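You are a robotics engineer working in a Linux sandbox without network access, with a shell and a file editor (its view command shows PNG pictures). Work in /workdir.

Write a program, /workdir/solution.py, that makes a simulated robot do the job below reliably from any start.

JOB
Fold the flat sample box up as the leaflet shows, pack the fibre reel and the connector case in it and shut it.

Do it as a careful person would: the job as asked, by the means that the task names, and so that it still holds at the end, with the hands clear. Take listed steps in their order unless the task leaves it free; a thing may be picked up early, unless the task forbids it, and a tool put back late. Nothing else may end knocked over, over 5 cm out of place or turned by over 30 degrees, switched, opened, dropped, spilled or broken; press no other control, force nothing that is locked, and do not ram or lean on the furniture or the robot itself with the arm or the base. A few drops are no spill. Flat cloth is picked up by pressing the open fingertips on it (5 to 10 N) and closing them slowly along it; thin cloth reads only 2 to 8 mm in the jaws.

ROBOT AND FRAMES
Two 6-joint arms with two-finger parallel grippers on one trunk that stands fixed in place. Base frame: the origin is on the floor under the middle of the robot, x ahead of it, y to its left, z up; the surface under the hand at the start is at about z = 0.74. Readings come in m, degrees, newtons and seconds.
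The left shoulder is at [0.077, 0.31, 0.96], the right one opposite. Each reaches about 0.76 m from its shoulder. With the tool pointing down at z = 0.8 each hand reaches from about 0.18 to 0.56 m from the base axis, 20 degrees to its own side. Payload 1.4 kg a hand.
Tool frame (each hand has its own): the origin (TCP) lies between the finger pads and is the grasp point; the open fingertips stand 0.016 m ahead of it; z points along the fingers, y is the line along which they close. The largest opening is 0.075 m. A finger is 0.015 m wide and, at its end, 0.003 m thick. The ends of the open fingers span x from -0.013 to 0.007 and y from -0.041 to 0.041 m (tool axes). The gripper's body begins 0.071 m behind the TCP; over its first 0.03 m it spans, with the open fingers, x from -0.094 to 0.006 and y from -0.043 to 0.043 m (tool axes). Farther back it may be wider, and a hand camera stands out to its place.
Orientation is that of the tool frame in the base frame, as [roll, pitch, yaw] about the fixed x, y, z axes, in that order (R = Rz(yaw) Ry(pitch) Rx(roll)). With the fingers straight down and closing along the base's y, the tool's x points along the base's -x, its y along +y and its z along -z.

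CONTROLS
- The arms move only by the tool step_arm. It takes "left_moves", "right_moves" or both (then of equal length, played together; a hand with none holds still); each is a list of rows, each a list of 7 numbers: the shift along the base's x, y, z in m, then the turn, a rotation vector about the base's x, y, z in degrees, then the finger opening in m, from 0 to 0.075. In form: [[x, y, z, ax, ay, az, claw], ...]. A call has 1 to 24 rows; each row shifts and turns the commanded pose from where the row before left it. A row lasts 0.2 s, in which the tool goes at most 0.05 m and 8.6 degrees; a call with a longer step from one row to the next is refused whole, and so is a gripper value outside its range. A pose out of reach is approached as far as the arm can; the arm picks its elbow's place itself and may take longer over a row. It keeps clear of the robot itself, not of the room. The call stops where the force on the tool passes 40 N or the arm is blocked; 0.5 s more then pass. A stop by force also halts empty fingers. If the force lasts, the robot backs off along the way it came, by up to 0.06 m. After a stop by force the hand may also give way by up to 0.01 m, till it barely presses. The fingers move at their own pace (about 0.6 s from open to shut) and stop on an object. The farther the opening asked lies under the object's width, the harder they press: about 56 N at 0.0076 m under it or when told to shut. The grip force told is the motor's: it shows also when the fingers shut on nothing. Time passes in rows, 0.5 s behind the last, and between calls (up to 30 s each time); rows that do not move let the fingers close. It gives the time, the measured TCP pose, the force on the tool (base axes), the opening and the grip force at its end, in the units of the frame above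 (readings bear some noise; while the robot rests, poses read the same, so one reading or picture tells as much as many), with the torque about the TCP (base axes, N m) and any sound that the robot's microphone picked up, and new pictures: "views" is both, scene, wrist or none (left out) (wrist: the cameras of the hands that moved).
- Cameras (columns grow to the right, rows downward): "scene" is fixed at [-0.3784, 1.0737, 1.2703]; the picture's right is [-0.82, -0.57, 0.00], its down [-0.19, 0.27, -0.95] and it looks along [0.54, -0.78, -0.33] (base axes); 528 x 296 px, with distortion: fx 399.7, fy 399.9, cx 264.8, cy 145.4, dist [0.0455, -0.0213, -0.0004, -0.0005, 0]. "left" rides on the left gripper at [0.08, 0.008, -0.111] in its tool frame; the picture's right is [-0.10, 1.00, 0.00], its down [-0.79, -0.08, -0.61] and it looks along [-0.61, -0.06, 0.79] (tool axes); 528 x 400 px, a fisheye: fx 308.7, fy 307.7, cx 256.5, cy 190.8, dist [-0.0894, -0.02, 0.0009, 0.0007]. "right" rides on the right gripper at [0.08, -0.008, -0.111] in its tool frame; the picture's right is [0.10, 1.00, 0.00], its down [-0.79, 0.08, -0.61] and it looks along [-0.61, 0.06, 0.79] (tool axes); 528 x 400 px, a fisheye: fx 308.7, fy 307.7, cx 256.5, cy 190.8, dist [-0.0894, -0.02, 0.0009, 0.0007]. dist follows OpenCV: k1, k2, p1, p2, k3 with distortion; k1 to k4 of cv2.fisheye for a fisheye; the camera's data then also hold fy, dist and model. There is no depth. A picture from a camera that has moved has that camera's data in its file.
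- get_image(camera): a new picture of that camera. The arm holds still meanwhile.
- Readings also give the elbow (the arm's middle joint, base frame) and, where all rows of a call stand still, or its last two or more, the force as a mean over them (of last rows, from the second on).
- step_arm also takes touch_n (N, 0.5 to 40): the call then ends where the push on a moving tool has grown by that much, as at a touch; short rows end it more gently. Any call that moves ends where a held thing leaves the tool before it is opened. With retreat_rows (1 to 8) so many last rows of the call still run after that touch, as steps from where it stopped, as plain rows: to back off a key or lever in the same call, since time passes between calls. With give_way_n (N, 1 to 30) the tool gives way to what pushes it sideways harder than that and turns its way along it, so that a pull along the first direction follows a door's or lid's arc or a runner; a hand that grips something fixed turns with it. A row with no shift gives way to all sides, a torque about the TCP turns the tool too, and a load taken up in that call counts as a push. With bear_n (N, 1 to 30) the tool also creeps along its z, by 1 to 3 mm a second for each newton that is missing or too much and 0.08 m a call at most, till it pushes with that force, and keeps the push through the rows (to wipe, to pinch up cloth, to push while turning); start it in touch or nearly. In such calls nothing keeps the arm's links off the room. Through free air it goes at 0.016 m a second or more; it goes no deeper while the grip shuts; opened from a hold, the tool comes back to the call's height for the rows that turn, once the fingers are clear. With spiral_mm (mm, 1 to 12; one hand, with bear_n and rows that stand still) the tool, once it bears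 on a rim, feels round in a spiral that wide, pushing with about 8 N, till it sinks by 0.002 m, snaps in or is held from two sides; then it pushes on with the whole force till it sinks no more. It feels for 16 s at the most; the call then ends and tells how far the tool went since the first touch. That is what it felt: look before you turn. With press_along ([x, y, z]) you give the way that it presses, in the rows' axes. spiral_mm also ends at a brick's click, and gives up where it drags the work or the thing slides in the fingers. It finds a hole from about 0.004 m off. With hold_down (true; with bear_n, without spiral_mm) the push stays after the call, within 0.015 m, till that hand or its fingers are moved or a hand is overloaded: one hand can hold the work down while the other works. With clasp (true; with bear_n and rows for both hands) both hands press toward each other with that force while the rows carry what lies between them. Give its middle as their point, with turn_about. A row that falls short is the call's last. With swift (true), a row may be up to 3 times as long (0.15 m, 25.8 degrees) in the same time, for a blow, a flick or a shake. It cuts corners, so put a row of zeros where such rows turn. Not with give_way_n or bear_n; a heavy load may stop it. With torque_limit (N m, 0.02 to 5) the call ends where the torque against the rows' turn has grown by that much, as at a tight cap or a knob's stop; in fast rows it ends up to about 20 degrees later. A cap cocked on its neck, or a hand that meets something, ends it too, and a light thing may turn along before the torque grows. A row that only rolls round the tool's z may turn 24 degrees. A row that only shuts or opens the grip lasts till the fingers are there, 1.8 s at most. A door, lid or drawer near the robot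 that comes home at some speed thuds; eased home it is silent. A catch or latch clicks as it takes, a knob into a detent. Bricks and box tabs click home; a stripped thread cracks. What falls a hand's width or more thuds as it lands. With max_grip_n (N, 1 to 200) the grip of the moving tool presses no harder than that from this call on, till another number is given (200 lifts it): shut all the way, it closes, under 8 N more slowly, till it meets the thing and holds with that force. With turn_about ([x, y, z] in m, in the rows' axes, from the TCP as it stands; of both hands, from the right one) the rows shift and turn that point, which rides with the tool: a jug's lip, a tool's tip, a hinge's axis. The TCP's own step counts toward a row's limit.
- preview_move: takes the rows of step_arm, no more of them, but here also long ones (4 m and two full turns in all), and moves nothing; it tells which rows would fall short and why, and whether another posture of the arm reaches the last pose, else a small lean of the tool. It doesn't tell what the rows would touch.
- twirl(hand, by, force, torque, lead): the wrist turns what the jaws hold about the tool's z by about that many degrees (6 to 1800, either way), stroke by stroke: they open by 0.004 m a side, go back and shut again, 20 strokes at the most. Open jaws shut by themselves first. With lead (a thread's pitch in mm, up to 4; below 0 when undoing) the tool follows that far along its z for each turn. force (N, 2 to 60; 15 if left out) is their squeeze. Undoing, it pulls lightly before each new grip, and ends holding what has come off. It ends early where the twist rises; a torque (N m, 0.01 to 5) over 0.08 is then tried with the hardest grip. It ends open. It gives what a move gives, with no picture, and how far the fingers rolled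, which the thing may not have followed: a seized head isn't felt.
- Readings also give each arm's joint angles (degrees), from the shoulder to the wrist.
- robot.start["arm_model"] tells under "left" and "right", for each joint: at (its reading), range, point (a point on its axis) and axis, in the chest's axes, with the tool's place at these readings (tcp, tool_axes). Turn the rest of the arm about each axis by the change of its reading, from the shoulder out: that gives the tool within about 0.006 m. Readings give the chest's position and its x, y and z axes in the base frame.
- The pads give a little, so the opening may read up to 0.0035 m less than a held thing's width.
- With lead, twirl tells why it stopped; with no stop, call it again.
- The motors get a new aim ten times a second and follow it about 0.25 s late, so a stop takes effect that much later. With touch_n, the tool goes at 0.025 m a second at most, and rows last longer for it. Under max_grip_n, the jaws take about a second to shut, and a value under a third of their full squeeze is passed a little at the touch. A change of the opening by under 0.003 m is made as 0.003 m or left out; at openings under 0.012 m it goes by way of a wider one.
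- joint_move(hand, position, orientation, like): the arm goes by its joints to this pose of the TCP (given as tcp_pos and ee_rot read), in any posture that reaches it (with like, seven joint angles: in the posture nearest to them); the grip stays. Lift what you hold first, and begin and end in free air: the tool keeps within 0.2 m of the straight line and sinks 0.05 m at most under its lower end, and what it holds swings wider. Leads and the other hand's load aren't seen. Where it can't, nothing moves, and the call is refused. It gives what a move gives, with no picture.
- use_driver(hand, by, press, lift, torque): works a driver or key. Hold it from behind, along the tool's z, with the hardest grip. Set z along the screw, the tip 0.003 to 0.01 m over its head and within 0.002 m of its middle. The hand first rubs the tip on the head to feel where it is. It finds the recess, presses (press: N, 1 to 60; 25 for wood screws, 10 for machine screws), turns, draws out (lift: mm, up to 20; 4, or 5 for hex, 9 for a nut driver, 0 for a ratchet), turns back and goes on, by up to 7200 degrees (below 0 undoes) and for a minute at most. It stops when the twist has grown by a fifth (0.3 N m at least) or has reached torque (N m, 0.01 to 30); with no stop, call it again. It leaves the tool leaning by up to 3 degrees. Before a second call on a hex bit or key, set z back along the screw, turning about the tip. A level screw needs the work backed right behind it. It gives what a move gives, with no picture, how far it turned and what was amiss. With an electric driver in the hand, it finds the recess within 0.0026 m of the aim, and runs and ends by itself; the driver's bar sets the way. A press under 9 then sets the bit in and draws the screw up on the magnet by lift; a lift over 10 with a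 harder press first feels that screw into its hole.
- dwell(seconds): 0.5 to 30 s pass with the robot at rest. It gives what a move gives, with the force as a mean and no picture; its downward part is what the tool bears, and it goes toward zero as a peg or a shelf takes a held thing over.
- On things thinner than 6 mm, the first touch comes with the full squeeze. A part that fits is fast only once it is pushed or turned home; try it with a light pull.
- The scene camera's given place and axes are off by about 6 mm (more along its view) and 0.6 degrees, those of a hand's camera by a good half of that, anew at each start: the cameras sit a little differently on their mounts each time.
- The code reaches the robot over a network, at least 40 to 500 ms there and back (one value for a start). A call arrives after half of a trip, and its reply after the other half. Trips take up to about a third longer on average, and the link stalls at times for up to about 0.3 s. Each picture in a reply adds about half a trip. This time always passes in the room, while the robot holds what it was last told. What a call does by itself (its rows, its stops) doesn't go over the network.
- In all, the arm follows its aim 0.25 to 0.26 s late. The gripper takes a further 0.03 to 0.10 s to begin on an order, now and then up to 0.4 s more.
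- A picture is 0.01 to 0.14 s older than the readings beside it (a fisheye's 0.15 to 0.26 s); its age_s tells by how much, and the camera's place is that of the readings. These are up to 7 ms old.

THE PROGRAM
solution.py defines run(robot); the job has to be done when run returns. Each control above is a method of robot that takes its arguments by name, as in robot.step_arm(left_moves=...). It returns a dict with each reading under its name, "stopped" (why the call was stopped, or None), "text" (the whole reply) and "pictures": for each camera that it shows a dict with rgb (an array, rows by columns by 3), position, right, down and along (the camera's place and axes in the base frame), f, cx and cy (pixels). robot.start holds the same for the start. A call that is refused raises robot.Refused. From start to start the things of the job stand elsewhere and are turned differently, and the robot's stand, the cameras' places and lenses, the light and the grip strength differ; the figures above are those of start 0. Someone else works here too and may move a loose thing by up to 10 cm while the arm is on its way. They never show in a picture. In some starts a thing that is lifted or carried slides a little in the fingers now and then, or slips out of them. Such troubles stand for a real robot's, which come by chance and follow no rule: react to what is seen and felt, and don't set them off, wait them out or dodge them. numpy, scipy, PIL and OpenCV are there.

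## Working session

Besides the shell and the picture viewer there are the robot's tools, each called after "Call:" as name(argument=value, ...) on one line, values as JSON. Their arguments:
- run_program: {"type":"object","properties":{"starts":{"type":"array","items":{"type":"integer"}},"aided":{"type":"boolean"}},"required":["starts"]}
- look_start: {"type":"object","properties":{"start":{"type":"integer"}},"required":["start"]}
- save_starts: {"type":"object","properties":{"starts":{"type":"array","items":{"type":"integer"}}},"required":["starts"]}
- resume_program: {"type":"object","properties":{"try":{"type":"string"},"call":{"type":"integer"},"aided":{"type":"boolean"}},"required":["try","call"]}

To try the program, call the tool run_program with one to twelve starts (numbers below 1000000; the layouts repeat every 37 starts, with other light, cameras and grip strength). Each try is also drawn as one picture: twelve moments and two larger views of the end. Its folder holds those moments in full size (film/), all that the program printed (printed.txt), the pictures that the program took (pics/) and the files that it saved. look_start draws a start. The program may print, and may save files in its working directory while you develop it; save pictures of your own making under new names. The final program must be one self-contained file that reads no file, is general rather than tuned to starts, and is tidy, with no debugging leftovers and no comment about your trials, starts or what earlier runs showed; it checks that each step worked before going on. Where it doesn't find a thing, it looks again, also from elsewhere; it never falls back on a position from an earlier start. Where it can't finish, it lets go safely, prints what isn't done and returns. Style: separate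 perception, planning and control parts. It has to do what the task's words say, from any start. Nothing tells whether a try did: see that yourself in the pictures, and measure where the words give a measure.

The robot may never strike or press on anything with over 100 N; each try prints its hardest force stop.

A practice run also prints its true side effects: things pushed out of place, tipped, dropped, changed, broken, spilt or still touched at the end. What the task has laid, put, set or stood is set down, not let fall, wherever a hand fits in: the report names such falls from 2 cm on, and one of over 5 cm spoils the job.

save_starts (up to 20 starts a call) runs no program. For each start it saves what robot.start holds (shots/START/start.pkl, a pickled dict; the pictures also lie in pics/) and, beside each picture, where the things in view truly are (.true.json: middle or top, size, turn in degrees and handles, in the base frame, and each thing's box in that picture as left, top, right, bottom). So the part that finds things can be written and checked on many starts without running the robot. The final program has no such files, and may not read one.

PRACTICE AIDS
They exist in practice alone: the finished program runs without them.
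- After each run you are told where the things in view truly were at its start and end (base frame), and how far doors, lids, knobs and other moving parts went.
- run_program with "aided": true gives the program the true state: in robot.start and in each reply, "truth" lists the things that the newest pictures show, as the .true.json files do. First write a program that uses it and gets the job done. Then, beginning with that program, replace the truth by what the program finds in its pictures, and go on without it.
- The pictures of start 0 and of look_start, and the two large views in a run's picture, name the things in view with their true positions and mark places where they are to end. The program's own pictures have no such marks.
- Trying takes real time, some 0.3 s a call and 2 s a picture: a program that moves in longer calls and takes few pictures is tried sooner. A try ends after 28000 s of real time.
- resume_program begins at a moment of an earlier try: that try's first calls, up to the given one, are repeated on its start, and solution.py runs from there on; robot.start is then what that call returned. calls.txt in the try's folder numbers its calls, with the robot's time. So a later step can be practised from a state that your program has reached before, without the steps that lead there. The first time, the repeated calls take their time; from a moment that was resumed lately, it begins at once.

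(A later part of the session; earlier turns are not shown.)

```bash
cd /workdir; cat src/80_job.py
```

```text
# ---------------------------------------------------------------------------
# The job
# ---------------------------------------------------------------------------

class Job:
    def __init__(self, robot):
        self.rig = Rig(robot)
        self.planner = Planner(self.rig, None, Box(on_table(0, 0, 0)))
        self.tactics = Tactics(self.planner)
        self.worker = Worker(self.rig, self.planner)
        self.lookout = Lookout(self.worker)

    @property
    def box(self):
        return self.planner.box

    def position(self, steps, focus):
        """Move the box until it lies well for some steps."""
        for _ in range(3):
            worth, move = self.tactics.place_for(self.box, steps, focus)
            self.worker.note("position", 1000 * worth, move)
            if move is None:
                return
            if isinstance(move, Carry):
                self.worker.carry(move)
            else:
                self.worker.drag(*move.drags)
            self.lookout.observe(pose=move.poses[-1])
            if self.tactics.worth(self.box, steps, worth - 0.004) > worth - 0.004:
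                return

    def planned(self, method, name):
        plan = method(self.box, name, self.worker.hold)
        self.worker.note("plan", name, 1000 * plan.worth, plan.stroke, plan.hold, plan.rock)
        if plan.worth < -0.03:
            raise Trouble(f"the hands cannot get at the {kind(name)}")
        return plan

    def ready(self, method, name):
        """Plan a stroke and put the holding hand in place."""
        plan = self.planned(method, name)
        self.worker.press(plan.hold)
        return plan.stroke

    def lid_ajar(self, least):
        """Bend the lid's crease a little, so that the blank rocks and its edges can be got under."""
        for _ in range(5):
            if self.box.angle("lid") >= least:
                return
            if self.box.angle("lid") < 3.5:
                self.position([(self.tactics.prise, "lid"), (self.tactics.lift, "lid")], (0, 0.2))
                self.lookout.observe({"lid": springs_back(self.worker.prise(self.ready(self.tactics.prise, "lid")))})
            else:
                self.position([(self.tactics.lift, "lid")], (0, 0.2))
                self.worker.lift(self.ready(self.tactics.lift, "lid"))
                self.lookout.observe({"lid": 26})
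        raise Trouble("the lid cannot be lifted")

    def ajar(self, name, least, focus):
        """Bend a flat panel so far that it stays off the table."""
        for _ in range(4):
            if self.box.angle(name) >= least:
                return
            self.lid_ajar(15)
            self.position([(self.tactics.pinch, name)], focus)
            plan, lid = self.planned(self.tactics.pinch, name), self.box.angle("lid")
            self.worker.let_go()
            if plan.rock:
                level = self.box
                self.worker.press(plan.rock)
                self.lookout.observe({each: level.sagged().angle(each) for each in ("lid", "back")}, name, rocked=True)
                plan.stroke.rocking = self.box.rocked().pose @ inv(level.pose)
            self.worker.pinch(plan.stroke, plan.hold)
            self.lookout.observe({name: 35 if name == "front" else 48, "lid": lid})
        if self.box.angle(name) < least:
            raise Trouble(f"the {kind(name)} cannot be lifted")

    def fold_over(self, name, focus, low, high, end, seconds=0):
        """Crease a panel until it comes to rest between two angles."""
        self.position([(self.tactics.sweep, name)], focus)
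        for _ in range(3):
            self.worker.sweep(self.ready(self.tactics.sweep, name), self.box.angle(name), end, seconds)
            self.lookout.observe({name: (low + high) / 2})
            if self.box.angle(name) >= low:
                break
            end = min(174, end + ((low + high) / 2 - self.box.angle(name)) / 0.85)

    def square(self, name, least):
        """Set a side upright again that has been pushed outward."""
        if self.box.angle(name) < least:
            self.position([(self.tactics.square, name)], (name[1] * 0.06, 0))
            self.worker.carry(self.planned(self.tactics.square, name).stroke)
            self.lookout.observe({name: 80})

    def tuck_ear(self, name, low, high, end, seconds=0):
        for _ in range(3):
            if self.box.angle(name) >= low:
                return
            self.position([(self.tactics.tuck, name)], (name[1] * 0.06, -0.07 if name[0] == "front ear" else 0.07))
            self.square(("side", name[1]), 72)
            self.worker.tuck(self.ready(self.tactics.tuck, name), self.box.angle(name), end, seconds)
            self.lookout.observe({name: (low + high) / 2})
            end = min(174, end + 8)

    def roll_front(self):
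        for side in SIDES:
            self.square(side, 84)
        self.ajar("front", 15, (0, -0.06))
        self.position([(self.tactics.roll, "front")], (0, -0.06))
        self.worker.roll(self.ready(self.tactics.roll, "front"), self.box.angle("front") + 0.5 * self.box.angle("rim"))
        self.lookout.observe({"inner": 100, "rim": 80, "front": 89})

    def raise_back(self):
        for _ in range(3):
            self.position([(self.tactics.raise_back, "back"), (self.tactics.shut, "back")], (0, 0.06))
            stroke = self.ready(self.tactics.raise_back, "back")
            self.worker.raise_back(stroke)
            self.worker.release_back(stroke)
            self.lookout.observe({"lid": 32, "back": 38})
            if self.box.angle("back") > 24:
                return
        raise Trouble("the back wall does not stay up")

    def shut(self):
        self.position([(self.tactics.shut, "back")], (0, 0.03))
        plan = self.planned(self.tactics.shut, "back")
        self.worker.let_go()
        self.worker.shut(plan.stroke, plan.horn, plan.hold, self.box.angle("flap"))
        self.lookout.observe({"lid": 93, "back": 88, "flap": 87})

    def transfer(self, item, targets, remedy):
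        """Bring an item to one of the places that a function gives. It is looked at again from just above."""
        worker, remedied = self.worker, False
        worker.let_go()
        for _ in range(7):
            plan = self.tactics.transfer(self.box, item, targets(item))
            move = plan.stroke
            if plan.worth < (-0.05 if remedied else -0.005) or move is None:
                remedied = True
                remedy(item)
                continue
            self.worker.note("transfer", item.name, 1000 * plan.worth, move.hand, 1000 * move.target[:2, 3], 1000 * max(pose[2, 3] - TABLE_Z for pose in move.way))
            worker.make_way(move)
            worker.go(move.hand, move.goal(item.pose, OPEN, 0.055))
            pose = find_item(item, [self.rig.look(move.hand)])
            if pose is None:
                self.lookout.locate(item)
                continue
            turned = wrap(2 * (heading(pose) - heading(item.pose))) / 2 * (item.name == "case")
            moved = norm(pose[:3, 3] - item.pose[:3, 3]) + 0.1 * abs(turned)
            item.pose = frame(pose[:3, 3], turn(UP, heading(item.pose) + turned))
            self.worker.note("moved", 1000 * moved)
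            if moved < 0.02:
                if worker.transfer(move):
                    return
                self.lookout.locate(item)
        raise Trouble(f"the {item.name} cannot be carried")

    def draw_near(self, item):
        """Slide an item that cannot be taken toward the robot."""
        drag = self.tactics.draw_near(item)
        if drag is None:
            raise Trouble(f"the {item.name} is out of reach")
        self.worker.drag(drag)
        item.pose = frame(drag.path[-1] - drag.path[0]) @ item.pose
        self.lookout.locate(item)

    def put_aside(self):
        """Find the items and clear the middle of the table of them."""
        planner, pictures = self.planner, self.lookout.pictures
        plain, first = plan_view(pictures, "plain", (0.4, -0.42), 0.25, 0.005, TABLE_Z)
        plain = cv2.blur(plain, (25, 25))
        for name in Item.SIZES:
            item = Item(name, on_table(0.45, -0.2, 0))
            pose = find_item(item, pictures, True)
            if pose is None:
                self.lookout.locate(item)
            else:
                item.pose = pose
            planner.items[name] = item

        def places(item):
            nearest = max(0.28, planner.room.edge[0, 3] + 0.055)
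            spots = [np.array([nearest + x, y, TABLE_Z]) for x in np.arange(0, 0.22, 0.035) for y in (-0.405, -0.435, -0.465, -0.5)]
            spots = [spot for spot in spots if all(norm(each.pose[:3, 3] - spot) > 0.09 for each in planner.items.values() if each is not item)]
            liked = nearest + 0.105 * (item.name == "case")
            costs = [0.05 * (1 - plain[tuple(((spot[:2] - first) / 0.005).astype(int))]) + 0.05 * abs(spot[1] + 0.435)
                     + 0.05 * abs(spot[0] - liked) for spot in spots]
            turns = (0, 1, 2, 3) if item.name == "case" else np.arange(0, 4, 0.5)
            return [(on_table(*spots[i][:2], np.pi / 2 * quarters), costs[i] - min(costs)) for i in np.argsort(costs)[:5] for quarters in turns]

        for item in sorted(planner.items.values(), key=lambda item: norm(item.pose[:2, 3] - (0.3, -0.4))):
            if item.pose[1, 3] > -0.385:
                self.transfer(item, places, self.draw_near)

    def pack(self):
        """Lay the case along one wall of the box and the reel beside it."""
        planner = self.planner
        for name in ("case", "reel"):
            self.transfer(planner.items[name], lambda item: self.tactics.places_in(self.box, item),
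                          lambda item: self.position([(self.tactics.pack, each) for each in planner.items], (0, 0)))
            planner.packed[name] = Item(name, inv(self.box.pose) @ planner.items.pop(name).pose)
            self.lookout.observe(name="floor")

    def steps(self):
        """The steps of the job, each with what it brings about."""
        steps = [("looking round", self.lookout.survey), ("clearing the table", self.put_aside),
                 ("loosening the lid", lambda: self.lid_ajar(22))]
        steps += [("raising a side", self.fold_side)] * 2
        steps += [("tucking in a front ear", partial(self.tuck_ear, ear, 80, 92, 161)) for ear in FRONT_EARS]
        steps += [("tucking in a back ear", partial(self.tuck_ear, ear, 89, 100, 171, 1)) for ear in BACK_EARS]
        steps += [("rolling the front wall", self.roll_front)]
        steps += [("creasing a wing", partial(self.fold_tuck, wing, 88, 104, 172, 2)) for wing in WINGS]
        steps += [("creasing the flap", partial(self.fold_tuck, "flap", 55, 75, 128))]
        return steps + [("raising the back wall", self.raise_back), ("packing", self.pack), ("shutting the lid", self.shut)]

    def fold_side(self):
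        """Fold up a side that is not yet up; of two, the one that is easier to get at."""
        sides = [side for side in SIDES if self.box.angle(side) < 60]
        name = max(sides, key=lambda side: len(sides) > 1 and self.tactics.place_for(
            self.box, [(self.tactics.pinch, side)], (side[1] * 0.06, 0))[0])
        self.ajar(name, 12, (name[1] * 0.06, 0))
        self.fold_over(name, (name[1] * 0.06, 0), 85, 93, 158)

    def fold_tuck(self, name, *details):
        focus = (0, 0.24) if name == "flap" else (name[1] * 0.06, 0.2)
        self.ajar(name, 30, focus)
        self.fold_over(name, focus, *details)
```

```bash
cd /workdir; cat src/70_act.py
```

```text
# ---------------------------------------------------------------------------
# Control: the moves of the job
# ---------------------------------------------------------------------------

class Worker:
    """Carries out what the planner has chosen."""

    def __init__(self, rig, planner):
        self.rig, self.planner = rig, planner
        self.hold = self.busy = None

    def go(self, hand, goal):
        """Through free air to a goal. The other hand makes way if it has to, and takes up its hold again."""
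        rig, hold = self.rig, self.hold
        end = rig.joints(hand, goal.pose)
        width = rig.servos[hand].width if goal.width is None else goal.width
        for attempt in range(3):
            way, lack = self.planner.route(hand, end, width)
            if (attempt or lack > (0.015 if self.hold else 0.006)) and self.retire(other(hand)):
                way, lack = self.planner.route(hand, end, width)
            if lack < 0.025 and rig.play({hand: rig.swing(hand, way, width)}):
                rig.servos[hand].learn()
                if hold:
                    with self.staying(hand):
                        self.press(hold)
                return
        raise Trouble(f"the {hand} hand has no free way")

    @contextmanager
    def staying(self, hand):
        """Meanwhile this hand does not make way."""
        before, self.busy = self.busy, hand
        try:
            yield
        finally:
            self.busy = before

    def rests(self, hand):
        return norm(self.rig.aim(hand)[:3, 3] - rest_pose(hand)[:3, 3]) < 0.02

    def retire(self, hand):
        """Send a hand to its place of rest; tells whether it went."""
        if hand == self.busy or self.rests(hand):
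            return False
        if self.hold and self.hold.hand == hand:
            self.let_go()
        for _ in range(3):
            if not self.rests(hand):
                way, _ = self.planner.route(hand, self.rig.joints(hand, rest_pose(hand)), self.rig.servos[hand].width)
                self.rig.play({hand: self.rig.swing(hand, way, self.rig.servos[hand].width)})
        return True

    def make_way(self, option):
        """Send the other hand off if it stands where an option is to be carried out."""
        reach = self.planner.reach(option.hand, option.keys())
        if reach.balls is not None and reach.leeway_to(self.planner.parked(other(option.hand))) < 0.012:
            self.retire(other(option.hand))

    def press(self, hold):
        if hold is self.hold:
            return
        self.let_go()
        self.make_way(hold)
        self.go(hold.hand, hold.goal(0.04 if hold.sprung.any() else 0.06, sprung=1))
        self.rig.move(hold.hand, hold.goal(0.008, sprung=1), hold.goal(sprung=1), hold.goal(), hold.pressing())
        self.hold = hold

    def let_go(self):
        if self.hold:
            hold, self.hold = self.hold, None
            hold.spot = np.r_[apply(self.rig.tool(hold.hand), hold.corner)[:2], hold.spot[2]]
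            if hold.sprung.any():
                self.rig.move(hold.hand, hold.goal(), hold.goal(0.003, sprung=1), step=0.004)
                self.rig.move(hold.hand, hold.goal(0.04, sprung=1), step=0.012)
            else:
                self.rig.move(hold.hand, hold.goal(), hold.goal(self.headroom(hold.hand, hold.goal().pose, 0.065)), step=0.012)

    def follow(self, hand, goals, met=0.7, **options):
        """One goal a row, while the holding hand meets a share of the force."""
        tracks = {hand: goals}
        if self.hold:
            tracks[self.hold.hand] = [self.hold.pressing(met * goal.wrench[:3]) for goal in goals]
        return self.both(tracks, **options)

    def both(self, tracks, **options):
        """One goal a row for each hand."""
        return self.rig.play({hand: [(self.rig.joints(hand, goal.pose), goal.width, goal.wrench) for goal in track]
                              for hand, track in tracks.items()}, **options)

    def drive(self, stroke, rest, start, end, stride, tolerance=2.5):
        """Push a panel that rests at one angle to another, a stride at a time; the push grows while the panel
        lags. Returns the angle that it reached."""
        rig, hand, reached, share, drift = self.rig, stroke.hand, start, 1.0, 0.0
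        plane = stroke.crease[:3, :3:2]
        for _ in range(int((end - start) / stride) + 4):
            aim = min(reached + stride, end)
            rows = int(np.radians(aim - reached) * stroke.length / 0.005) + 2
            inward = np.clip(stroke.STEER * drift, -2, 3)
            self.follow(hand, [stroke.pushing(angle, share * crease_strain(angle, rest)).plus(-inward * plane @ stroke.axes(angle)[0])
                               for angle in np.linspace(reached, aim, rows + 1)[1:]])
            reached, miss = stroke.progress(rig.tool(hand), aim)
            drift = (stroke.tip_of(rig.tool(hand)) - stroke.tip_of(stroke.pushing(reached).pose)) @ stroke.axes(reached)[0]
            self.note("drive", aim, reached, 1000 * drift, 10 * share)
            if reached > end - tolerance or miss > 0.016:
                break
            lag = norm(stroke.pushing(aim).pose[:3, 3] - stroke.pushing(reached).pose[:3, 3]) * np.sign(aim - reached)
            onward = plane @ stroke.axes(reached)[1]
            missing = 0.7 * lag * stiffness(hand, rig.servos[hand].q, onward)
            share = np.clip(share + np.clip(missing / stroke.moment * stroke.length, -0.3, 0.35), 0.3, 2.1)
        return reached

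    def relax(self, stroke, rest, reached):
        """Go back along a stroke, so that the panel springs back gently."""
        rest = max(rest, springs_back(reached))
        back = rest - 0.008 / np.radians(stroke.length)
        rows = int(np.radians(reached - back) * stroke.length / 0.007) + 3
        self.follow(stroke.hand, [stroke.pushing(angle, 0.7 * crease_strain(angle, rest))
                                  for angle in np.linspace(reached, back, rows + 1)[1:]])

    def headroom(self, hand, pose, height):
        """How much of a height a hand can rise from a pose, within its reach and clear of the other arm."""
        beside, width = self.planner.parked(other(hand)), self.rig.servos[hand].width
        joints = [self.rig.model(hand).joints(frame(share * height * UP) @ pose) for share in np.linspace(0, 1, 6)]
        leeways = [self.planner.standing(hand, q, width).leeway_to(beside) if joint_room(q) > 0.5 else -1 for q in joints]
        return height * np.cumprod(np.array(leeways[1:]) > min(0.004, max(leeways[0], -0.02) - 0.001)).mean()

    def rise(self, hand, height=0.06):
        """Go straight up, as far as there is room."""
        pose = self.rig.aim(hand)
        self.rig.move(hand, Goal(frame(self.headroom(hand, pose, height) * UP) @ pose), step=0.012)

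    def above(self, goal, height):
        return Goal(frame(height * UP) @ goal.pose, goal.width)

    def drag(self, *drags):
        """Press with one hand or both, and slide what lies under the fingers."""
        for drag, staying in zip(drags, (None, drags[0].hand)):
            with self.staying(staying):
                self.press(drag)
            self.hold = None
        rows = int(max(norm(np.diff(drag.path, axis=0), axis=1).sum() for drag in drags) / 0.006) + 2
        self.both({drag.hand: [drag.sliding(share) for share in np.r_[np.linspace(0, 1, rows), 1, 1]] for drag in drags})
        for self.hold in drags:
            self.let_go()

    def carry(self, carry):
        rig, hand, first, last = self.rig, carry.hand, carry.poses[0], carry.poses[-1]
        self.let_go()
        self.make_way(carry)
        if self.take_wall(hand, carry.goal(first, 0, carry.opening)):
            rig.move(hand, *[carry.goal(pose, 0.003) for pose in carry.poses], carry.goal(last), degrees=2.5)
            rig.settle(hand, 0.002, 1)
        rig.grip(hand, carry.opening)
        self.rise(hand, 0.055)

    def prise(self, stroke):
        """Lift a flat panel by its edge. Returns the angle that it reached.

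        The tips land beside the edge and push toward it while they are slowly relieved. So only the
        wrist yields, and they are still on the table when they meet the edge."""
        rig, hand, grip = self.rig, stroke.hand, stroke.GRIP
        beside = stroke.tip(0) - (0.007, 0)
        self.go(hand, stroke.goal(beside + (-0.003, 0.05)))
        rig.move(hand, stroke.goal(beside + (-0.001, 0.011)))
        rig.settle(hand, 0.003)
        rig.move(hand, stroke.goal(beside), stroke.goal(beside - (0, 0.001), (0, -4)), step=0.003)
        landed = stroke.tip_of(rig.tool(hand))
        self.follow(hand, [stroke.goal(beside - (0, 0.001), (share * grip, -4)) for share in (0.4, 0.7, 1)]
                    + [stroke.goal(beside + (0, 0.0006 * row - 0.001), (grip, 0.6 * row - 4)) for row in range(6)], 0.4)
        shift = np.array([stroke.tip_of(rig.tool(hand))[0], landed[1] + 0.001]) - stroke.tip(0)
        self.note("land", 1000 * (landed - stroke.tip(0)), 1000 * (stroke.tip_of(rig.tool(hand)) - stroke.tip(0)))
        best, level = 0, shift * (1, 0)
        for angles in np.array_split(np.r_[0.3, 0.8, 1.5, np.linspace(2.5, stroke.TOP, 17)], 3):
            self.follow(hand, [stroke.goal(level + stroke.tip(angle), stroke.force(angle, grip, 0.82 * min(1, angle / 13)))
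                               for angle in angles], 0.4)
            x, z = stroke.tip_of(rig.tool(hand)) - shift - stroke.offset()
            self.note("prise", angles[-1], np.degrees(np.arctan2(z, -x)), 1000 * (np.hypot(x, z) - stroke.length))
            if abs(np.hypot(x, z) - stroke.length) > 0.015:
                break
            best = np.degrees(np.arctan2(z, -x))
        rest = springs_back(best)
        self.follow(hand, [stroke.goal(level + stroke.tip(angle), stroke.force(angle, grip * share, 0.6 * share))
                           for angle, share in zip(np.linspace(angles[-1], rest, 11)[1:], np.linspace(0.9, 0.3, 10))], 0.4)
        rig.move(hand, stroke.goal(level + stroke.tip(rest) + (-0.006, 0.001)),
                 stroke.goal(level + stroke.tip(rest) + (-0.018, 0.025)))
        return best

    def take_wall(self, hand, goal):
        """Grip a standing wall; tells whether there is one between the fingers."""
        self.go(hand, self.above(goal, 0.05))
        self.rig.move(hand, goal)
        self.rig.settle(hand)
        return self.rig.grasp(hand, 20) > 0.001

    def lift(self, stroke):
        """Get the fingers under the lid's edge and bend the lid so far that it stays well off the table."""
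        rig, hand = self.rig, stroke.hand
        self.go(hand, stroke.goal(stroke.low(-0.025) + (0, 0.05)))
        rig.move(hand, stroke.goal(stroke.low(-0.016) + (0, 0.011)), stroke.goal(stroke.low(0.007) + (0, 0.009)))
        rig.settle(hand, 0.003)
        rig.move(hand, stroke.goal(stroke.low() + (0, 0.001)), stroke.anchored(), step=0.004)
        self.relax(stroke, 0, self.drive(stroke, 0, stroke.start(), stroke.TOP, 20))
        clear = np.maximum(stroke.tip_of(rig.aim(hand)) - (0.022, 0), (-1, stroke.low()[1] + 0.008))
        rig.move(hand, stroke.goal(clear), stroke.goal(clear + (-0.008, 0.035)))

    def pinch(self, stroke, hold):
        """Take a panel by its edge and turn it up. While the jaws shut, the hand rises ahead of them."""
        rig, hand = self.rig, stroke.hand
        self.make_way(stroke)
        self.go(hand, self.above(stroke.fork(0.04), 0.04))
        rig.move(hand, stroke.fork(0.04), stroke.fork())
        rig.settle(hand)
        self.note("under")
        rig.move(hand, stroke.forked(stroke.start, 0.002, 0.004), step=0.004, max_grip_n=25)
        self.note("propped")
        goals = [stroke.forked(angle) for angle in np.linspace(stroke.start, stroke.aligned, 9)]
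        widths = [goal.width if goal.width > 0.013 else 0.0 for goal in goals]
        self.follow(hand, [Goal(goal.pose, width) for goal, width in zip(goals + 3 * goals[-1:], widths[:1] + widths + [0, 0])])
        thickness = rig.width(hand)
        self.note("pinch", 10000 * thickness)
        if thickness > 0.001:
            self.let_go()
            rig.move(hand, stroke.turned(0), step=0.005, degrees=2)
            if hold:
                with self.staying(hand):
                    self.press(hold)
            rig.move(hand, *[stroke.turned(share) for share in np.linspace(0, 1, 6)], degrees=4)
            self.note("pinch", 10000 * rig.width(hand))
            rig.move(hand, *[stroke.turned(share) for share in np.linspace(1, 0.3, 5)], degrees=5)
        rig.grip(hand, 0.03)
        rig.move(hand, Goal(rig.aim(hand) @ frame((0, 0, -0.04))), step=0.012)

    def note(self, *what):
        pass

    def sweep(self, stroke, start, end, seconds):
        """Lay a panel that stands ajar over to the angle `end`."""
        rig, hand = self.rig, stroke.hand
        low = -CARD / 2 + stroke.ahead((0, -1)) + 0.003
        under = np.maximum(stroke.tip(start - 3), (-1, low))
        self.go(hand, stroke.goal((under[0] - 0.016, stroke.length + 0.025)))
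        rig.move(hand, stroke.goal(under - (0.013, 0)))
        rig.settle(hand)
        rig.move(hand, stroke.goal(under), step=0.004)
        self.crease(stroke, start, start - 3, end, 17, seconds)
        self.rise(hand, 0.045)

    def crease(self, stroke, rest, start, end, stride, seconds):
        """Bend a panel to the angle `end`, keep it there a while and let it spring back."""
        reached = self.drive(stroke, rest, start, end, stride)
        if seconds:
            self.rig.robot.dwell(seconds=seconds)
        self.relax(stroke, rest, reached)

    def tuck(self, stroke, start, end, seconds):
        """Lead an ear from its angle round to the angle `end`."""
        rig, hand = self.rig, stroke.hand
        self.go(hand, self.above(stroke.ready(start), 0.055))
        rig.move(hand, stroke.ready(start), stroke.pushing(start - 14, 0))
        rig.settle(hand)
        self.crease(stroke, start, start - 14, end, 45, seconds)
        self.rise(hand, 0.055)

    def roll(self, stroke, start):
        """Raise the front wall, roll the inner wall over the ears and squeeze it home."""
        rig, hand = self.rig, stroke.hand
        ready = stroke.pushing(start, 0)
        ready.pose = frame(-0.014 * stroke.crease[:3, 0]) @ ready.pose
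        self.go(hand, self.above(ready, 0.05))
        rig.move(hand, ready)
        rig.settle(hand)
        rig.move(hand, stroke.pushing(start, 0), step=0.005)
        reached = self.drive(stroke, start, start, 95, 32, 8)
        reached = self.drive(stroke, start, reached, 185, 24, 5)
        self.follow(hand, [stroke.pushing(angle) for angle in np.r_[np.arange(reached, 208, 4), 208]], max_grip_n=15)
        rig.clicks = 0
        for attempt in range(4):
            if attempt % 2 == 0:
                self.squeeze_home(stroke)
            rig.move(hand, stroke.astride(0.014, 0.016, (0, 3)), stroke.astride(0.014, 0.016), step=0.004)
            self.follow(hand, [stroke.seating(0)] * 5 + [stroke.seating(tilt) for tilt in np.linspace(0, stroke.SEAT, 8)]
                        + [stroke.seating(stroke.SEAT)] * 2, max_grip_n=22 + 4 * attempt)
            self.note("roll", 1000 * stroke.tip_of(rig.tool(hand)), 10000 * rig.width(hand))
            if rig.clicks:
                break
            rig.move(hand, stroke.astride(0.014, 0.02, tilt=stroke.SEAT), stroke.astride(0.014, 0.018))
        rig.move(hand, stroke.astride(0.016, 0.026, tilt=stroke.SEAT), stroke.astride(0.03, 0.026),
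                 stroke.astride(0.07, 0.026))
        self.note("roll")
        return rig.clicks > 0

    def squeeze_home(self, stroke):
        """Go down to the floor astride the half-rolled wall and squeeze its edge over the slots."""
        rig, hand = self.rig, stroke.hand
        for press in (12, 15, 18):
            top = max(stroke.tip_of(rig.tool(hand))[1], 0.003)
            self.follow(hand, [stroke.astride(0.003 + (top - 0.003) * (1 - share), 0.029 + 0.2 * (top - 0.003) * (1 - share),
                                              (1.5, 5 * (1 - share) - press)) for share in np.r_[np.linspace(0, 1, 8), 1]])
            self.note("roll", 1000 * stroke.tip_of(rig.tool(hand)), 10000 * rig.width(hand))
            if stroke.tip_of(rig.tool(hand))[1] < 0.007:
                break
        self.follow(hand, [stroke.astride(0.002, 0.029, (1, -press)) for press in (8, 4, 1, 0)])
        self.follow(hand, [Goal(stroke.astride(0.003, width).pose, 0.0) for width in (0.024, 0.019, 0.014, *[0.01] * 5)],
                    max_grip_n=30)
        self.note("roll", 1000 * stroke.tip_of(rig.tool(hand)), 10000 * rig.width(hand))

    def raise_back(self, stroke):
        """Bring the fingertips to the lid's hinge and push the back wall upright."""
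        rig, hand = self.rig, stroke.hand
        self.go(hand, Goal(frame(0.04 * UP - 0.02 * stroke.crease[:3, 0]) @ stroke.ready().pose, 0.0))
        rig.move(hand, stroke.ready())
        rig.settle(hand, 0.003)
        if stroke.low:
            rig.move(hand, stroke.lifting(stroke.rest), step=0.005)
            self.follow(hand, [stroke.lifting(angle) for angle in np.r_[np.arange(stroke.rest, stroke.roomy, 3), stroke.roomy]])
            self.note("close", 1000 * (stroke.tip_of(rig.tool(hand)) - stroke.tip_of(rig.aim(hand))))
            self.follow(hand, [stroke.sliding(radius) for radius in np.linspace(LID - stroke.depth, stroke.NEAR, 15)])
            for drag in (1.2, 2, 3):
                short = stroke.tip_of(rig.tool(hand)) - stroke.tip_of(rig.aim(hand))
                self.note("close", 1000 * short)
                if short @ stroke.axes(stroke.roomy)[0] < 0.005:
                    break
                self.follow(hand, [stroke.sliding(stroke.NEAR, drag)] * 3)
        else:
            rig.move(hand, stroke.pushing(stroke.start, 0), step=0.005)
        return self.drive(stroke, stroke.box.angle("back") - 12, stroke.start, 91, 15)

    def release_back(self, stroke):
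        """Let the back wall spring back gently."""
        self.follow(stroke.hand, [stroke.pushing(angle, share) for angle, share in
                                  zip(np.linspace(90, 50, 8), np.linspace(0.7, 0, 8))])
        away = Goal(frame(-0.025 * stroke.crease[:3, 0]) @ stroke.pushing(50).pose)
        self.rig.move(stroke.hand, away, Goal(frame(0.04 * UP - 0.04 * stroke.crease[:3, 0]) @ away.pose))

    def shut(self, stroke, horn, hold, flap):
        """Push the lid over the box, lead its flap in with the other hand and press it home."""
        rig, hand, forward = self.rig, stroke.hand, stroke.crease[:3, 0]
        lid = stroke.start
        if lid < stroke.WAITING:
            self.press(hold)
        touch = stroke.pushing(lid, 0)
        back = -stroke.crease[:3, :3:2] @ stroke.axes(max(lid, 90))[1]
        self.go(hand, Goal(frame(0.03 * UP + 0.04 * back) @ touch.pose, 0.0))
        rig.move(hand, Goal(frame(0.012 * back) @ touch.pose))
        rig.settle(hand)
        rig.move(hand, touch, step=0.004)
        if lid < stroke.WAITING:
            self.drive(stroke, lid, lid, stroke.WAITING - 1, 22)
            lid = stroke.WAITING
            self.follow(hand, [stroke.pushing(lid, 0.85)] * 2)
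        stages, anchor = horn.stages(lid, flap), stroke.tip_of(rig.tool(hand)) - (0, WALL)
        if self.hold:
            self.hold = None
            rig.move(horn.hand, hold.goal(), hold.goal(0.004), step=0.004)
        else:
            self.go(horn.hand, horn.leading(stages[0], (0.04, 0.005)))
        rig.move(horn.hand, horn.leading(stages[0], (0.01, -0.005)), horn.leading(stages[0]), step=0.005)
        rig.settle(horn.hand)
        self.lead_flap(stroke, horn, stages, anchor)
        rig.move(horn.hand, *[Goal(frame(shift) @ rig.aim(horn.hand)) for shift in (0.022 * forward, 0.045 * forward + 0.05 * UP)],
                 step=0.005)
        rig.move(hand, stroke.bearing(181, (3, -15)), step=0.003)
        rig.robot.dwell(seconds=4)
        rig.move(hand, stroke.bearing(181, (0, 0)), self.above(stroke.bearing(181, (0, 0)), 0.012), step=0.003)
        self.rise(hand, 0.05)

    def lead_flap(self, stroke, horn, stages, anchor):
        """Both hands go through the stages together. The hand on the lid tells how far the box has slid."""
        rig, lead, slid = self.rig, np.zeros(2), np.zeros(2)
        for before, stage in zip(stages, stages[1:]):
            for _ in range(3):
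                rows = np.linspace(before, stage, 7)[[1, 2, 3, 4, 5, 6, 6]]
                self.both({stroke.hand: [stroke.bearing(row[0], row[1:3]) for row in rows],
                           horn.hand: [horn.leading(row, slid + lead) for row in rows]})
                x, z = stroke.tip_of(rig.tool(stroke.hand)) - (0, WALL)
                slid[0] = np.clip(x - np.sqrt(max(anchor @ anchor - z * z, 0)), -0.012, 0.012)
                miss = horn.tip_of(rig.tool(horn.hand)) - stage[3:5] - slid
                lead = np.clip(lead - (0.5, 0.6) * np.where(miss < 0, 0.5 * miss, miss), -0.02, 0.015)
                self.note("close", stage[0], 1000 * slid[0], 1000 * miss)
                before = stage
                if miss[0] < 0.005 or not 159 < stage[0] < 165:
                    break

    def transfer(self, move):
        """From above an item, take it, carry it and set it down; tells whether it stayed in the fingers."""
        rig, hand, item = self.rig, move.hand, move.item

        def holds():
            return abs(rig.width(hand) - item.size[1]) < 0.005

        rig.move(hand, move.goal(item.pose, OPEN, 0.03), move.goal(item.pose, OPEN))
        rig.settle(hand)
        rig.grasp(hand, 20)
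        self.note("grasp", 1000 * rig.width(hand))
        held = holds() and rig.move(hand, *[move.goal(pose, 0) for pose in move.way], step=0.012, degrees=4) and holds()
        if held:
            rig.settle(hand)
            held = rig.move(hand, move.goal(move.target, 0, 0.008), step=0.008) and holds()
        if held:
            rig.settle(hand)
            rig.move(hand, move.goal(move.target, 0, -0.001), step=0.003)
            item.pose = move.target
        elif rig.width(hand) > 0.01:
            self.lower(hand)
        if not held:
            item.pose = on_table(*rig.tool(hand)[:2, 3], heading(item.pose))
        rig.grip(hand, min(OPEN, max(move.loose, rig.width(hand) + 0.012)))
        self.rise(hand, 0.06)
        return held

    def lower(self, hand):
        """Set down what a hand holds, where it is."""
        pose = self.rig.aim(hand)
        self.rig.move(hand, Goal(frame((TABLE_Z + 0.021 - pose[2, 3]) * UP) @ pose), step=0.005)
```

```bash
cd /workdir; cat src/50_ctl.py src/75_look.py
```

```text
# ---------------------------------------------------------------------------
# Control
# ---------------------------------------------------------------------------

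def read_pose(reading, hand):
    rotation = Rotation.from_euler("xyz", reading[hand + "_ee_rot"], degrees=True).as_matrix()
    return frame(reading[hand + "_tcp_pos"], rotation)


class Goal:
    """A tool pose with the finger opening and the force that the tool is to exert there.

    The force is given in base axes; it acts at the point `at` of the tool frame.
    `box` is how the box will be by then, where the move itself shifts it.
    """

    def __init__(self, pose, width=None, force=(0, 0, 0), at=(0, 0, TIP), box=None):
        self.pose, self.width, self.box = pose, width, box
        self.force, self.at = np.asarray(force, float), at
        self.wrench = np.concatenate([self.force, cross(pose[:3, :3] @ at, self.force)])

    def plus(self, force):
        return Goal(self.pose, self.width, self.force + force, self.at, self.box)


class Servo:
    """One soft arm. Its command leads the aim by what friction and the wanted force take."""

    def __init__(self, hand, reading):
        self.hand = hand
        self.command = read_pose(reading, hand)
        self.width = reading[hand + "_width"]
        self.wrench = np.zeros(6)
        self.band = np.radians([[0, -0.1, -0.25, 0, 0, 0], [0] * 6]).T
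        self.doubt = np.tile(np.diag(np.radians([0.25, 0.12]) ** 2), (6, 1, 1))
        self.drag = np.zeros(6)
        self.play = np.zeros(6)
        self.aim = self.learnt_at = inverse(hand, self.command)
        self.update(reading)

    def update(self, reading):
        q = np.radians(np.delete(reading[self.hand + "_joint angles"], 2))
        finer = inverse(self.hand, read_pose(reading, self.hand))
        if finer is not None and abs(finer - q).max() < 0.004:
            q = (q + finer) / 2
        commanded = inverse(self.hand, self.command)
        if commanded is not None:
            self.strain = commanded - q
            self.play = GEAR_PLAY * np.tanh(2 * np.degrees(self.strain))
        self.q = q - self.play

    def row(self, q, width, wrench):
        """The row that aims the joints at q."""
        half = friction_band(q) + GEAR_PLAY + self.band[:, 1]
        self.drag = np.clip(self.drag + 10 * (q - self.aim) / half, -1, 1)
        self.aim, self.width, self.wrench = q, width, wrench
        lead = self.band[:, 0] + self.drag * half
        motors = q + lead + strain_for(self.hand, q, wrench)[0]
        target = forward(self.hand, np.clip(motors, *(JOINT_RANGES + (0.01, -0.01)).T))
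        shift = target[:3, 3] - self.command[:3, 3]
        swing = np.degrees(rotation_vector(target @ inv(self.command)))
        self.command = target
        return np.r_[shift, swing, width]

    def learn(self):
        """After a move through free air: what the dragged joints miss is missing in their lead.
        A Kalman filter keeps the middle and the extra width of each joint's friction band."""
        change = min(norm((self.aim - self.learnt_at)[1:4]), 0.5) / np.sin(self.aim[2] - 0.2) ** 2
        self.doubt[:, 0, 0] += (np.array([0.003, 0.008, 0.01, 0.006, 0.003, 0.003]) * change) ** 2 + 0.0005 ** 2
        self.learnt_at = self.aim
        for j in np.flatnonzero(abs(self.drag) > 0.99):
            sides = np.array([1, np.sign(self.drag[j])])
            gain = self.doubt[j] @ sides / (sides @ self.doubt[j] @ sides + np.radians(0.22) ** 2)
            self.band[j] += gain * np.clip(self.aim[j] - self.q[j], -0.025, 0.025)
            self.doubt[j] -= np.outer(gain, sides @ self.doubt[j])


class Rig:
    """Both arms, driven by true tool poses in the base frame."""

    def __init__(self, robot):
        self.robot, self.reading = robot, robot.start
        self.servos = {hand: Servo(hand, robot.start) for hand in HANDS}
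        self.calibration = Calibration()
        self.clicks = 0
        self.first_pictures = {name: Picture(data) for name, data in robot.start["pictures"].items()}
        for hand in HANDS:
            picture = self.first_pictures[hand]
            picture.hand, picture.joints = hand, self.servos[hand].q
            self.calibration.mounts[hand] = find_camera_mount([picture], inv(read_pose(robot.start, hand)) @ picture.told)

    def model(self, hand):
        return self.calibration.models[hand]

    def tool(self, hand):
        """Where the tool is."""
        return self.model(hand).tool(self.servos[hand].q)

    def aim(self, hand):
        """Where the tool was last sent."""
        return self.model(hand).tool(self.servos[hand].aim)

    def width(self, hand):
        return self.reading[hand + "_width"]

    def joints(self, hand, pose):
        q = self.model(hand).joints(pose)
        if joint_room(q) < 0:
            raise Trouble(f"the {hand} hand cannot reach {pose[:3, 3].round(3)}")
        return q

    def play(self, tracks, **options):
        """Play lists of (joint angles, opening, wrench), one list a hand, side by side."""
        count = max(len(track) for track in tracks.values())
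        rows = {hand: [] for hand in tracks}
        for i in range(count):
            steps = {hand: self.servos[hand].row(*track[min(i, len(track) - 1)])
                     for hand, track in tracks.items()}
            parts = int(max(max(norm(s[:3]) / 0.048, norm(s[3:6]) / 8.3) for s in steps.values())) + 1
            for hand, step in steps.items():
                rows[hand] += [[float(v) for v in (*step[:6] / parts, step[6])]] * parts
        count = len(next(iter(rows.values())))
        calls = -(-count // 24)
        for first in range(0, count, -(-count // calls)):
            last = first + -(-count // calls)
            self.reading = self.robot.step_arm(
                **{hand + "_moves": moves[first:last] for hand, moves in rows.items()}, **options)
            self.clicks += str(self.reading.get("heard")).count("click")
            if self.reading["stopped"]:
                break
        upset = self.reading["stopped"] or "out of reach" in self.reading["text"]
        for hand, servo in self.servos.items():
            if upset and hand in tracks:
                servo.command = read_pose(self.reading, hand)
            servo.update(self.reading)
            if upset and hand in tracks:
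                servo.aim, servo.drag, servo.wrench = servo.q, np.zeros(6), np.zeros(6)
        return not upset

    def line(self, hand, goals, step=0.008, degrees=3):
        """Track through goals on straight lines from the present aim; it eases out and rests."""
        servo = self.servos[hand]
        poses, widths, wrenches, marks = [self.aim(hand)], [servo.width], [servo.wrench], [0.0]
        for goal in goals:
            goal = goal if isinstance(goal, Goal) else Goal(goal)
            marks.append(marks[-1] + max(norm(goal.pose[:3, 3] - poses[-1][:3, 3]) / step,
                                         np.degrees(norm(rotation_vector(goal.pose @ inv(poses[-1])))) / degrees,
                                         norm(goal.wrench[:3] - wrenches[-1][:3]) / 4, 0.3))
            poses.append(goal.pose)
            widths.append(widths[-1] if goal.width is None else goal.width)
            wrenches.append(goal.wrench)
        speeds = np.r_[0.5, np.ones(max(0, int(marks[-1] - 0.5))), 0.6, 0.25]
        track = []
        for at in np.interp(np.cumsum(speeds) * marks[-1] / speeds.sum(), marks, range(len(marks))):
            i = min(int(at), len(marks) - 2)
            t = at - i
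            track.append((self.joints(hand, blend(poses[i], poses[i + 1], t)),
                          widths[i] + t * (widths[i + 1] - widths[i]),
                          wrenches[i] + t * (wrenches[i + 1] - wrenches[i])))
        return track + track[-1:]

    def swing(self, hand, way, width):
        """Track through joint angles, for long ways through free air."""
        way = np.array([self.servos[hand].aim, *way])
        marks = np.cumsum([0, *(np.degrees(abs(np.diff(way, axis=0)) / (4, 3.5, 5, 6, 6, 7.5)).max(1) + 0.01)])
        speeds = np.r_[0.35, 0.7, np.ones(max(0, int(marks[-1] - 1.5))), 0.7, 0.4, 0.15, 0]
        at = marks[-1] * np.cumsum(speeds) / speeds.sum()
        joints = np.array([np.interp(at, marks, angles) for angles in way.T]).T
        return [(q, width, np.zeros(6)) for q in joints]

    def move(self, hand, *goals, step=0.008, degrees=3, **options):
        return self.play({hand: self.line(hand, goals, step, degrees)}, **options)

    def grip(self, hand, width, rows=4, **options):
        servo = self.servos[hand]
        return self.play({hand: [(servo.aim, width, servo.wrench)] * rows}, **options)

    def grasp(self, hand, force):
        """Shut the fingers with a force; returns the opening at which they stop."""
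        self.grip(hand, 0.0, rows=7, max_grip_n=force)
        return self.width(hand)

    def settle(self, hand, tolerance=0.002, tries=2):
        """In free air, nudge the joints that lie farthest off until the fingertips are where they were sent."""
        servo = self.servos[hand]
        servo.learn()
        for _ in range(tries):
            error = servo.aim - servo.q
            motion = jacobian(hand, servo.q)
            misses = (motion[:3] + np.cross(motion[3:].T, TIP * self.tool(hand)[:3, 2]).T) * error
            if norm(misses.sum(1)) < tolerance:
                break
            choices = np.array(list(product((0, 1), repeat=6)))
            scatter = (norm(motion[:3], axis=0) * np.radians(0.15)) ** 2
            left = norm((1 - choices) @ misses.T, axis=1) ** 2 + choices @ scatter
            chosen = choices[left.argmin()] > 0
            if not chosen.any():
                break
            same = chosen & (servo.drag * np.sign(error) > 0.99)
            servo.band[same, 0] += 0.4 * error[same]
            servo.drag = np.where(chosen, np.sign(error), 0.6 * servo.drag)
            self.grip(hand, servo.width, rows=2)
            servo.learn()

    def hull(self, hand):
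        return self.model(hand).hull(self.servos[hand].q, self.width(hand))

    def camera(self, hand, q):
        return self.model(hand).tool(q) @ self.calibration.mounts[hand]

    def look(self, hand):
        """A new picture from a hand's camera, placed by the calibration."""
        picture = Picture(self.robot.get_image(camera=hand)["pictures"][hand])
        picture.hand, picture.joints = hand, self.servos[hand].q
        picture.pose = self.camera(hand, picture.joints)
        picture.hide(self.hull(other(hand)))
        return picture


# ---------------------------------------------------------------------------
# Looking: the cameras go where they see, and the planner's beliefs follow
# ---------------------------------------------------------------------------

class Lookout:
    def __init__(self, worker):
        self.worker, self.rig, self.planner = worker, worker.rig, worker.planner
        self.pictures = [self.rig.first_pictures[hand] for hand in HANDS]

    def look_at(self, focus, groups, hands=HANDS, distances=(0.16, 0.21), avoid=(), enough=0.45):
        """Bring a free hand to a good view of groups of points, away from some earlier ones, and take a picture."""
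        worker, rig = self.worker, self.rig
        stances = list(product(range(0, 360, 45), (0, 20, -15), [0], distances))
        for _ in range(2):
            views = [(share - 0.05 * abs(q - rig.servos[hand].aim).max() - 0.3 * goal.pose[2, 3]
                      - sum(2 * max(0, 0.18 - norm(rig.camera(hand, q)[:3, 3] - seen.pose[:3, 3])) for seen in avoid), share, hand, goal)
                     for hand in hands if not (worker.hold and worker.hold.hand == hand)
                     for share, goal, q in self.planner.viewpoints(hand, focus, groups, stances)]
            _, share, hand, goal = max(views, key=lambda view: view[0], default=(0, 0, None, None))
            if share > enough or not self.clear_the_view(hand):
                break
        if hand is None:
            return rig.look(hands[-1])
        worker.go(hand, goal)
        return rig.look(hand)

    def clear_the_view(self, looking):
        return any([self.worker.retire(hand) for hand in HANDS if hand != looking])

    def look_around(self, x, y, hand):
        """A picture of the table about a place, from high up."""
        points = np.array(list(product(x + np.linspace(-0.12, 0.12, 5), y + np.linspace(-0.2, 0.2, 7), [TABLE_Z])))
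        self.pictures.append(self.look_at(np.array([x, y, TABLE_Z]), [points], [hand], (0.2, 0.25)))

    def survey(self):
        """Find the blank, calibrate both arms by it, and find the leaflet and the table's edge."""
        rig, planner, scene = self.rig, self.planner, self.rig.first_pictures["scene"]
        planner.room = Room(find_edge(self.pictures)[0], frame((-0.03, 0, 0)) @ find_leaflet([scene])[0])
        for place in ((0.4, 0.25, "left"), (0.4, -0.1, "right"), (0.4, 0.05, "left"), None):
            pose, score = search_blank(self.pictures + [scene])
            if score > 0.5:
                break
            if place is None:
                raise Trouble("the flat box is not to be seen")
            self.look_around(*place)
        planner.box = Box(pose)
        rig.calibration.new_place(pose)
        for hand in HANDS:
            self.worker.retire(other(hand))
            self.calibrate(hand)
        planner.box = Box(rig.calibration.place())
        self.look_around(0.42, -0.3, "right")
        for picture in self.pictures:
            picture.pose = rig.camera(picture.hand, picture.joints)
        leaflet, score = find_leaflet(self.pictures, frame((0.03, 0, 0)) @ planner.room.leaflet)
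        self.worker.note("leaflet", 1000 * planner.room.leaflet[:2, 3], 1000 * leaflet[:2, 3], 100 * score)
        planner.room = Room(find_edge(self.pictures)[0], leaflet if score > 0.03 else planner.room.leaflet)

    def calibrate(self, hand, count=6):
        """Look at the blank from postures that differ as much as can be."""
        rig, calibration, taken, fitted = self.rig, self.rig.calibration, [], 0
        stances = list(product(range(0, 360, 30), (-12, 10, 28), (-18, 0, 18), (0.11, 0.18)))
        nearest = np.clip(apply(inv(calibration.place()), (0.39, 0.02, TABLE_Z))[1], -0.06, 0.19)
        views = [view for y in (nearest, 0.6 * nearest + 0.025) for view in self.planner.viewpoints(
            hand, apply(calibration.place(), (0, y, 0)), [apply(calibration.place(), BLANK_EDGE[0][::5])], stances)]
        views = [view for view in views if view[0] > 0.55 * max(view[0] for view in views) and view[2][2] > np.radians(48)]
        while views and fitted < count and len(taken) < count + 4:
            share, goal, q = max(views, key=lambda view: view[0] * min(
                [norm((view[2] - seen) * (1.5, 1.5, 1.5, 1, 1, 0.5)) for seen in taken] or [1 / (1 + norm(view[2] - rig.servos[hand].aim))]))
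            taken.append(q)
            self.worker.go(hand, goal)
            picture = rig.look(hand)
            self.pictures.append(picture)
            fit = fit_blank(picture, search_blank([picture], calibration.place())[0])
            if fit is not None:
                calibration.add(hand, picture.joints, *fit)
                fitted += 1
                self.worker.note("sight", hand, 100 * share, 10 * calibration.solve())
        if fitted < 3:
            raise Trouble(f"the {hand} camera cannot make out the flat box")

    def observe(self, folds=(), name=None, pose=None, rocked=False):
        """Bring the belief about the box up to date after a move that should have given it some folds or a pose.

        One panel, by default the first of the folds, is looked at above all. A doubtful fit gets more views."""
        planner, before, folds = self.planner, self.planner.box, dict(folds)
        name = name or next(iter(folds), None)
        planner.box = before.at(before.pose if pose is None else pose).folded(folds)
        tracker, pictures = Tracker(before, planner.box, folds, rocked), []
        if not rocked:
            self.worker.let_go()
        for least in (0.72, 0.62, 0.5):
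            box = planner.box
            groups = [box.corners()] + ([box.outline(name)] if name else [])
            focus = np.mean([box.middle()] + [group.mean(0) for group in groups[1:] * 2], axis=0)
            pictures.append(self.look_at(focus, groups, avoid=pictures, enough=0.3 if rocked else 0.7))
            fit = tracker.fit(pictures[-1])
            self.worker.note("fit", 100 * fit.quality(), name and 100 * fit.quality(name), fit.doubts.get(name))
            if fit.quality() > 0.4:
                planner.box = fit.box
            sure = name not in folds or len(pictures) > 1 or fit.doubts[name] < 3.5 and fit.quality(name) > 0.5
            if fit.quality() > least and sure:
                return pictures
        if fit.quality() <= 0.4:
            raise Trouble("the box is not to be made out")
        return pictures

    def locate(self, item):
        """Find an item again, near where it was or anywhere."""
        self.pictures = []
        for x, y, hand in ((*item.pose[:2, 3], "right"), (0.42, -0.3, "right"), (0.45, -0.05, "right"), (0.42, 0.1, "left")):
            self.look_around(min(x, 0.55), y, hand)
            pose = find_item(item, self.pictures, True)
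            if pose is not None:
                item.pose = pose
                return
        raise Trouble(f"the {item.name} is not to be seen")
```

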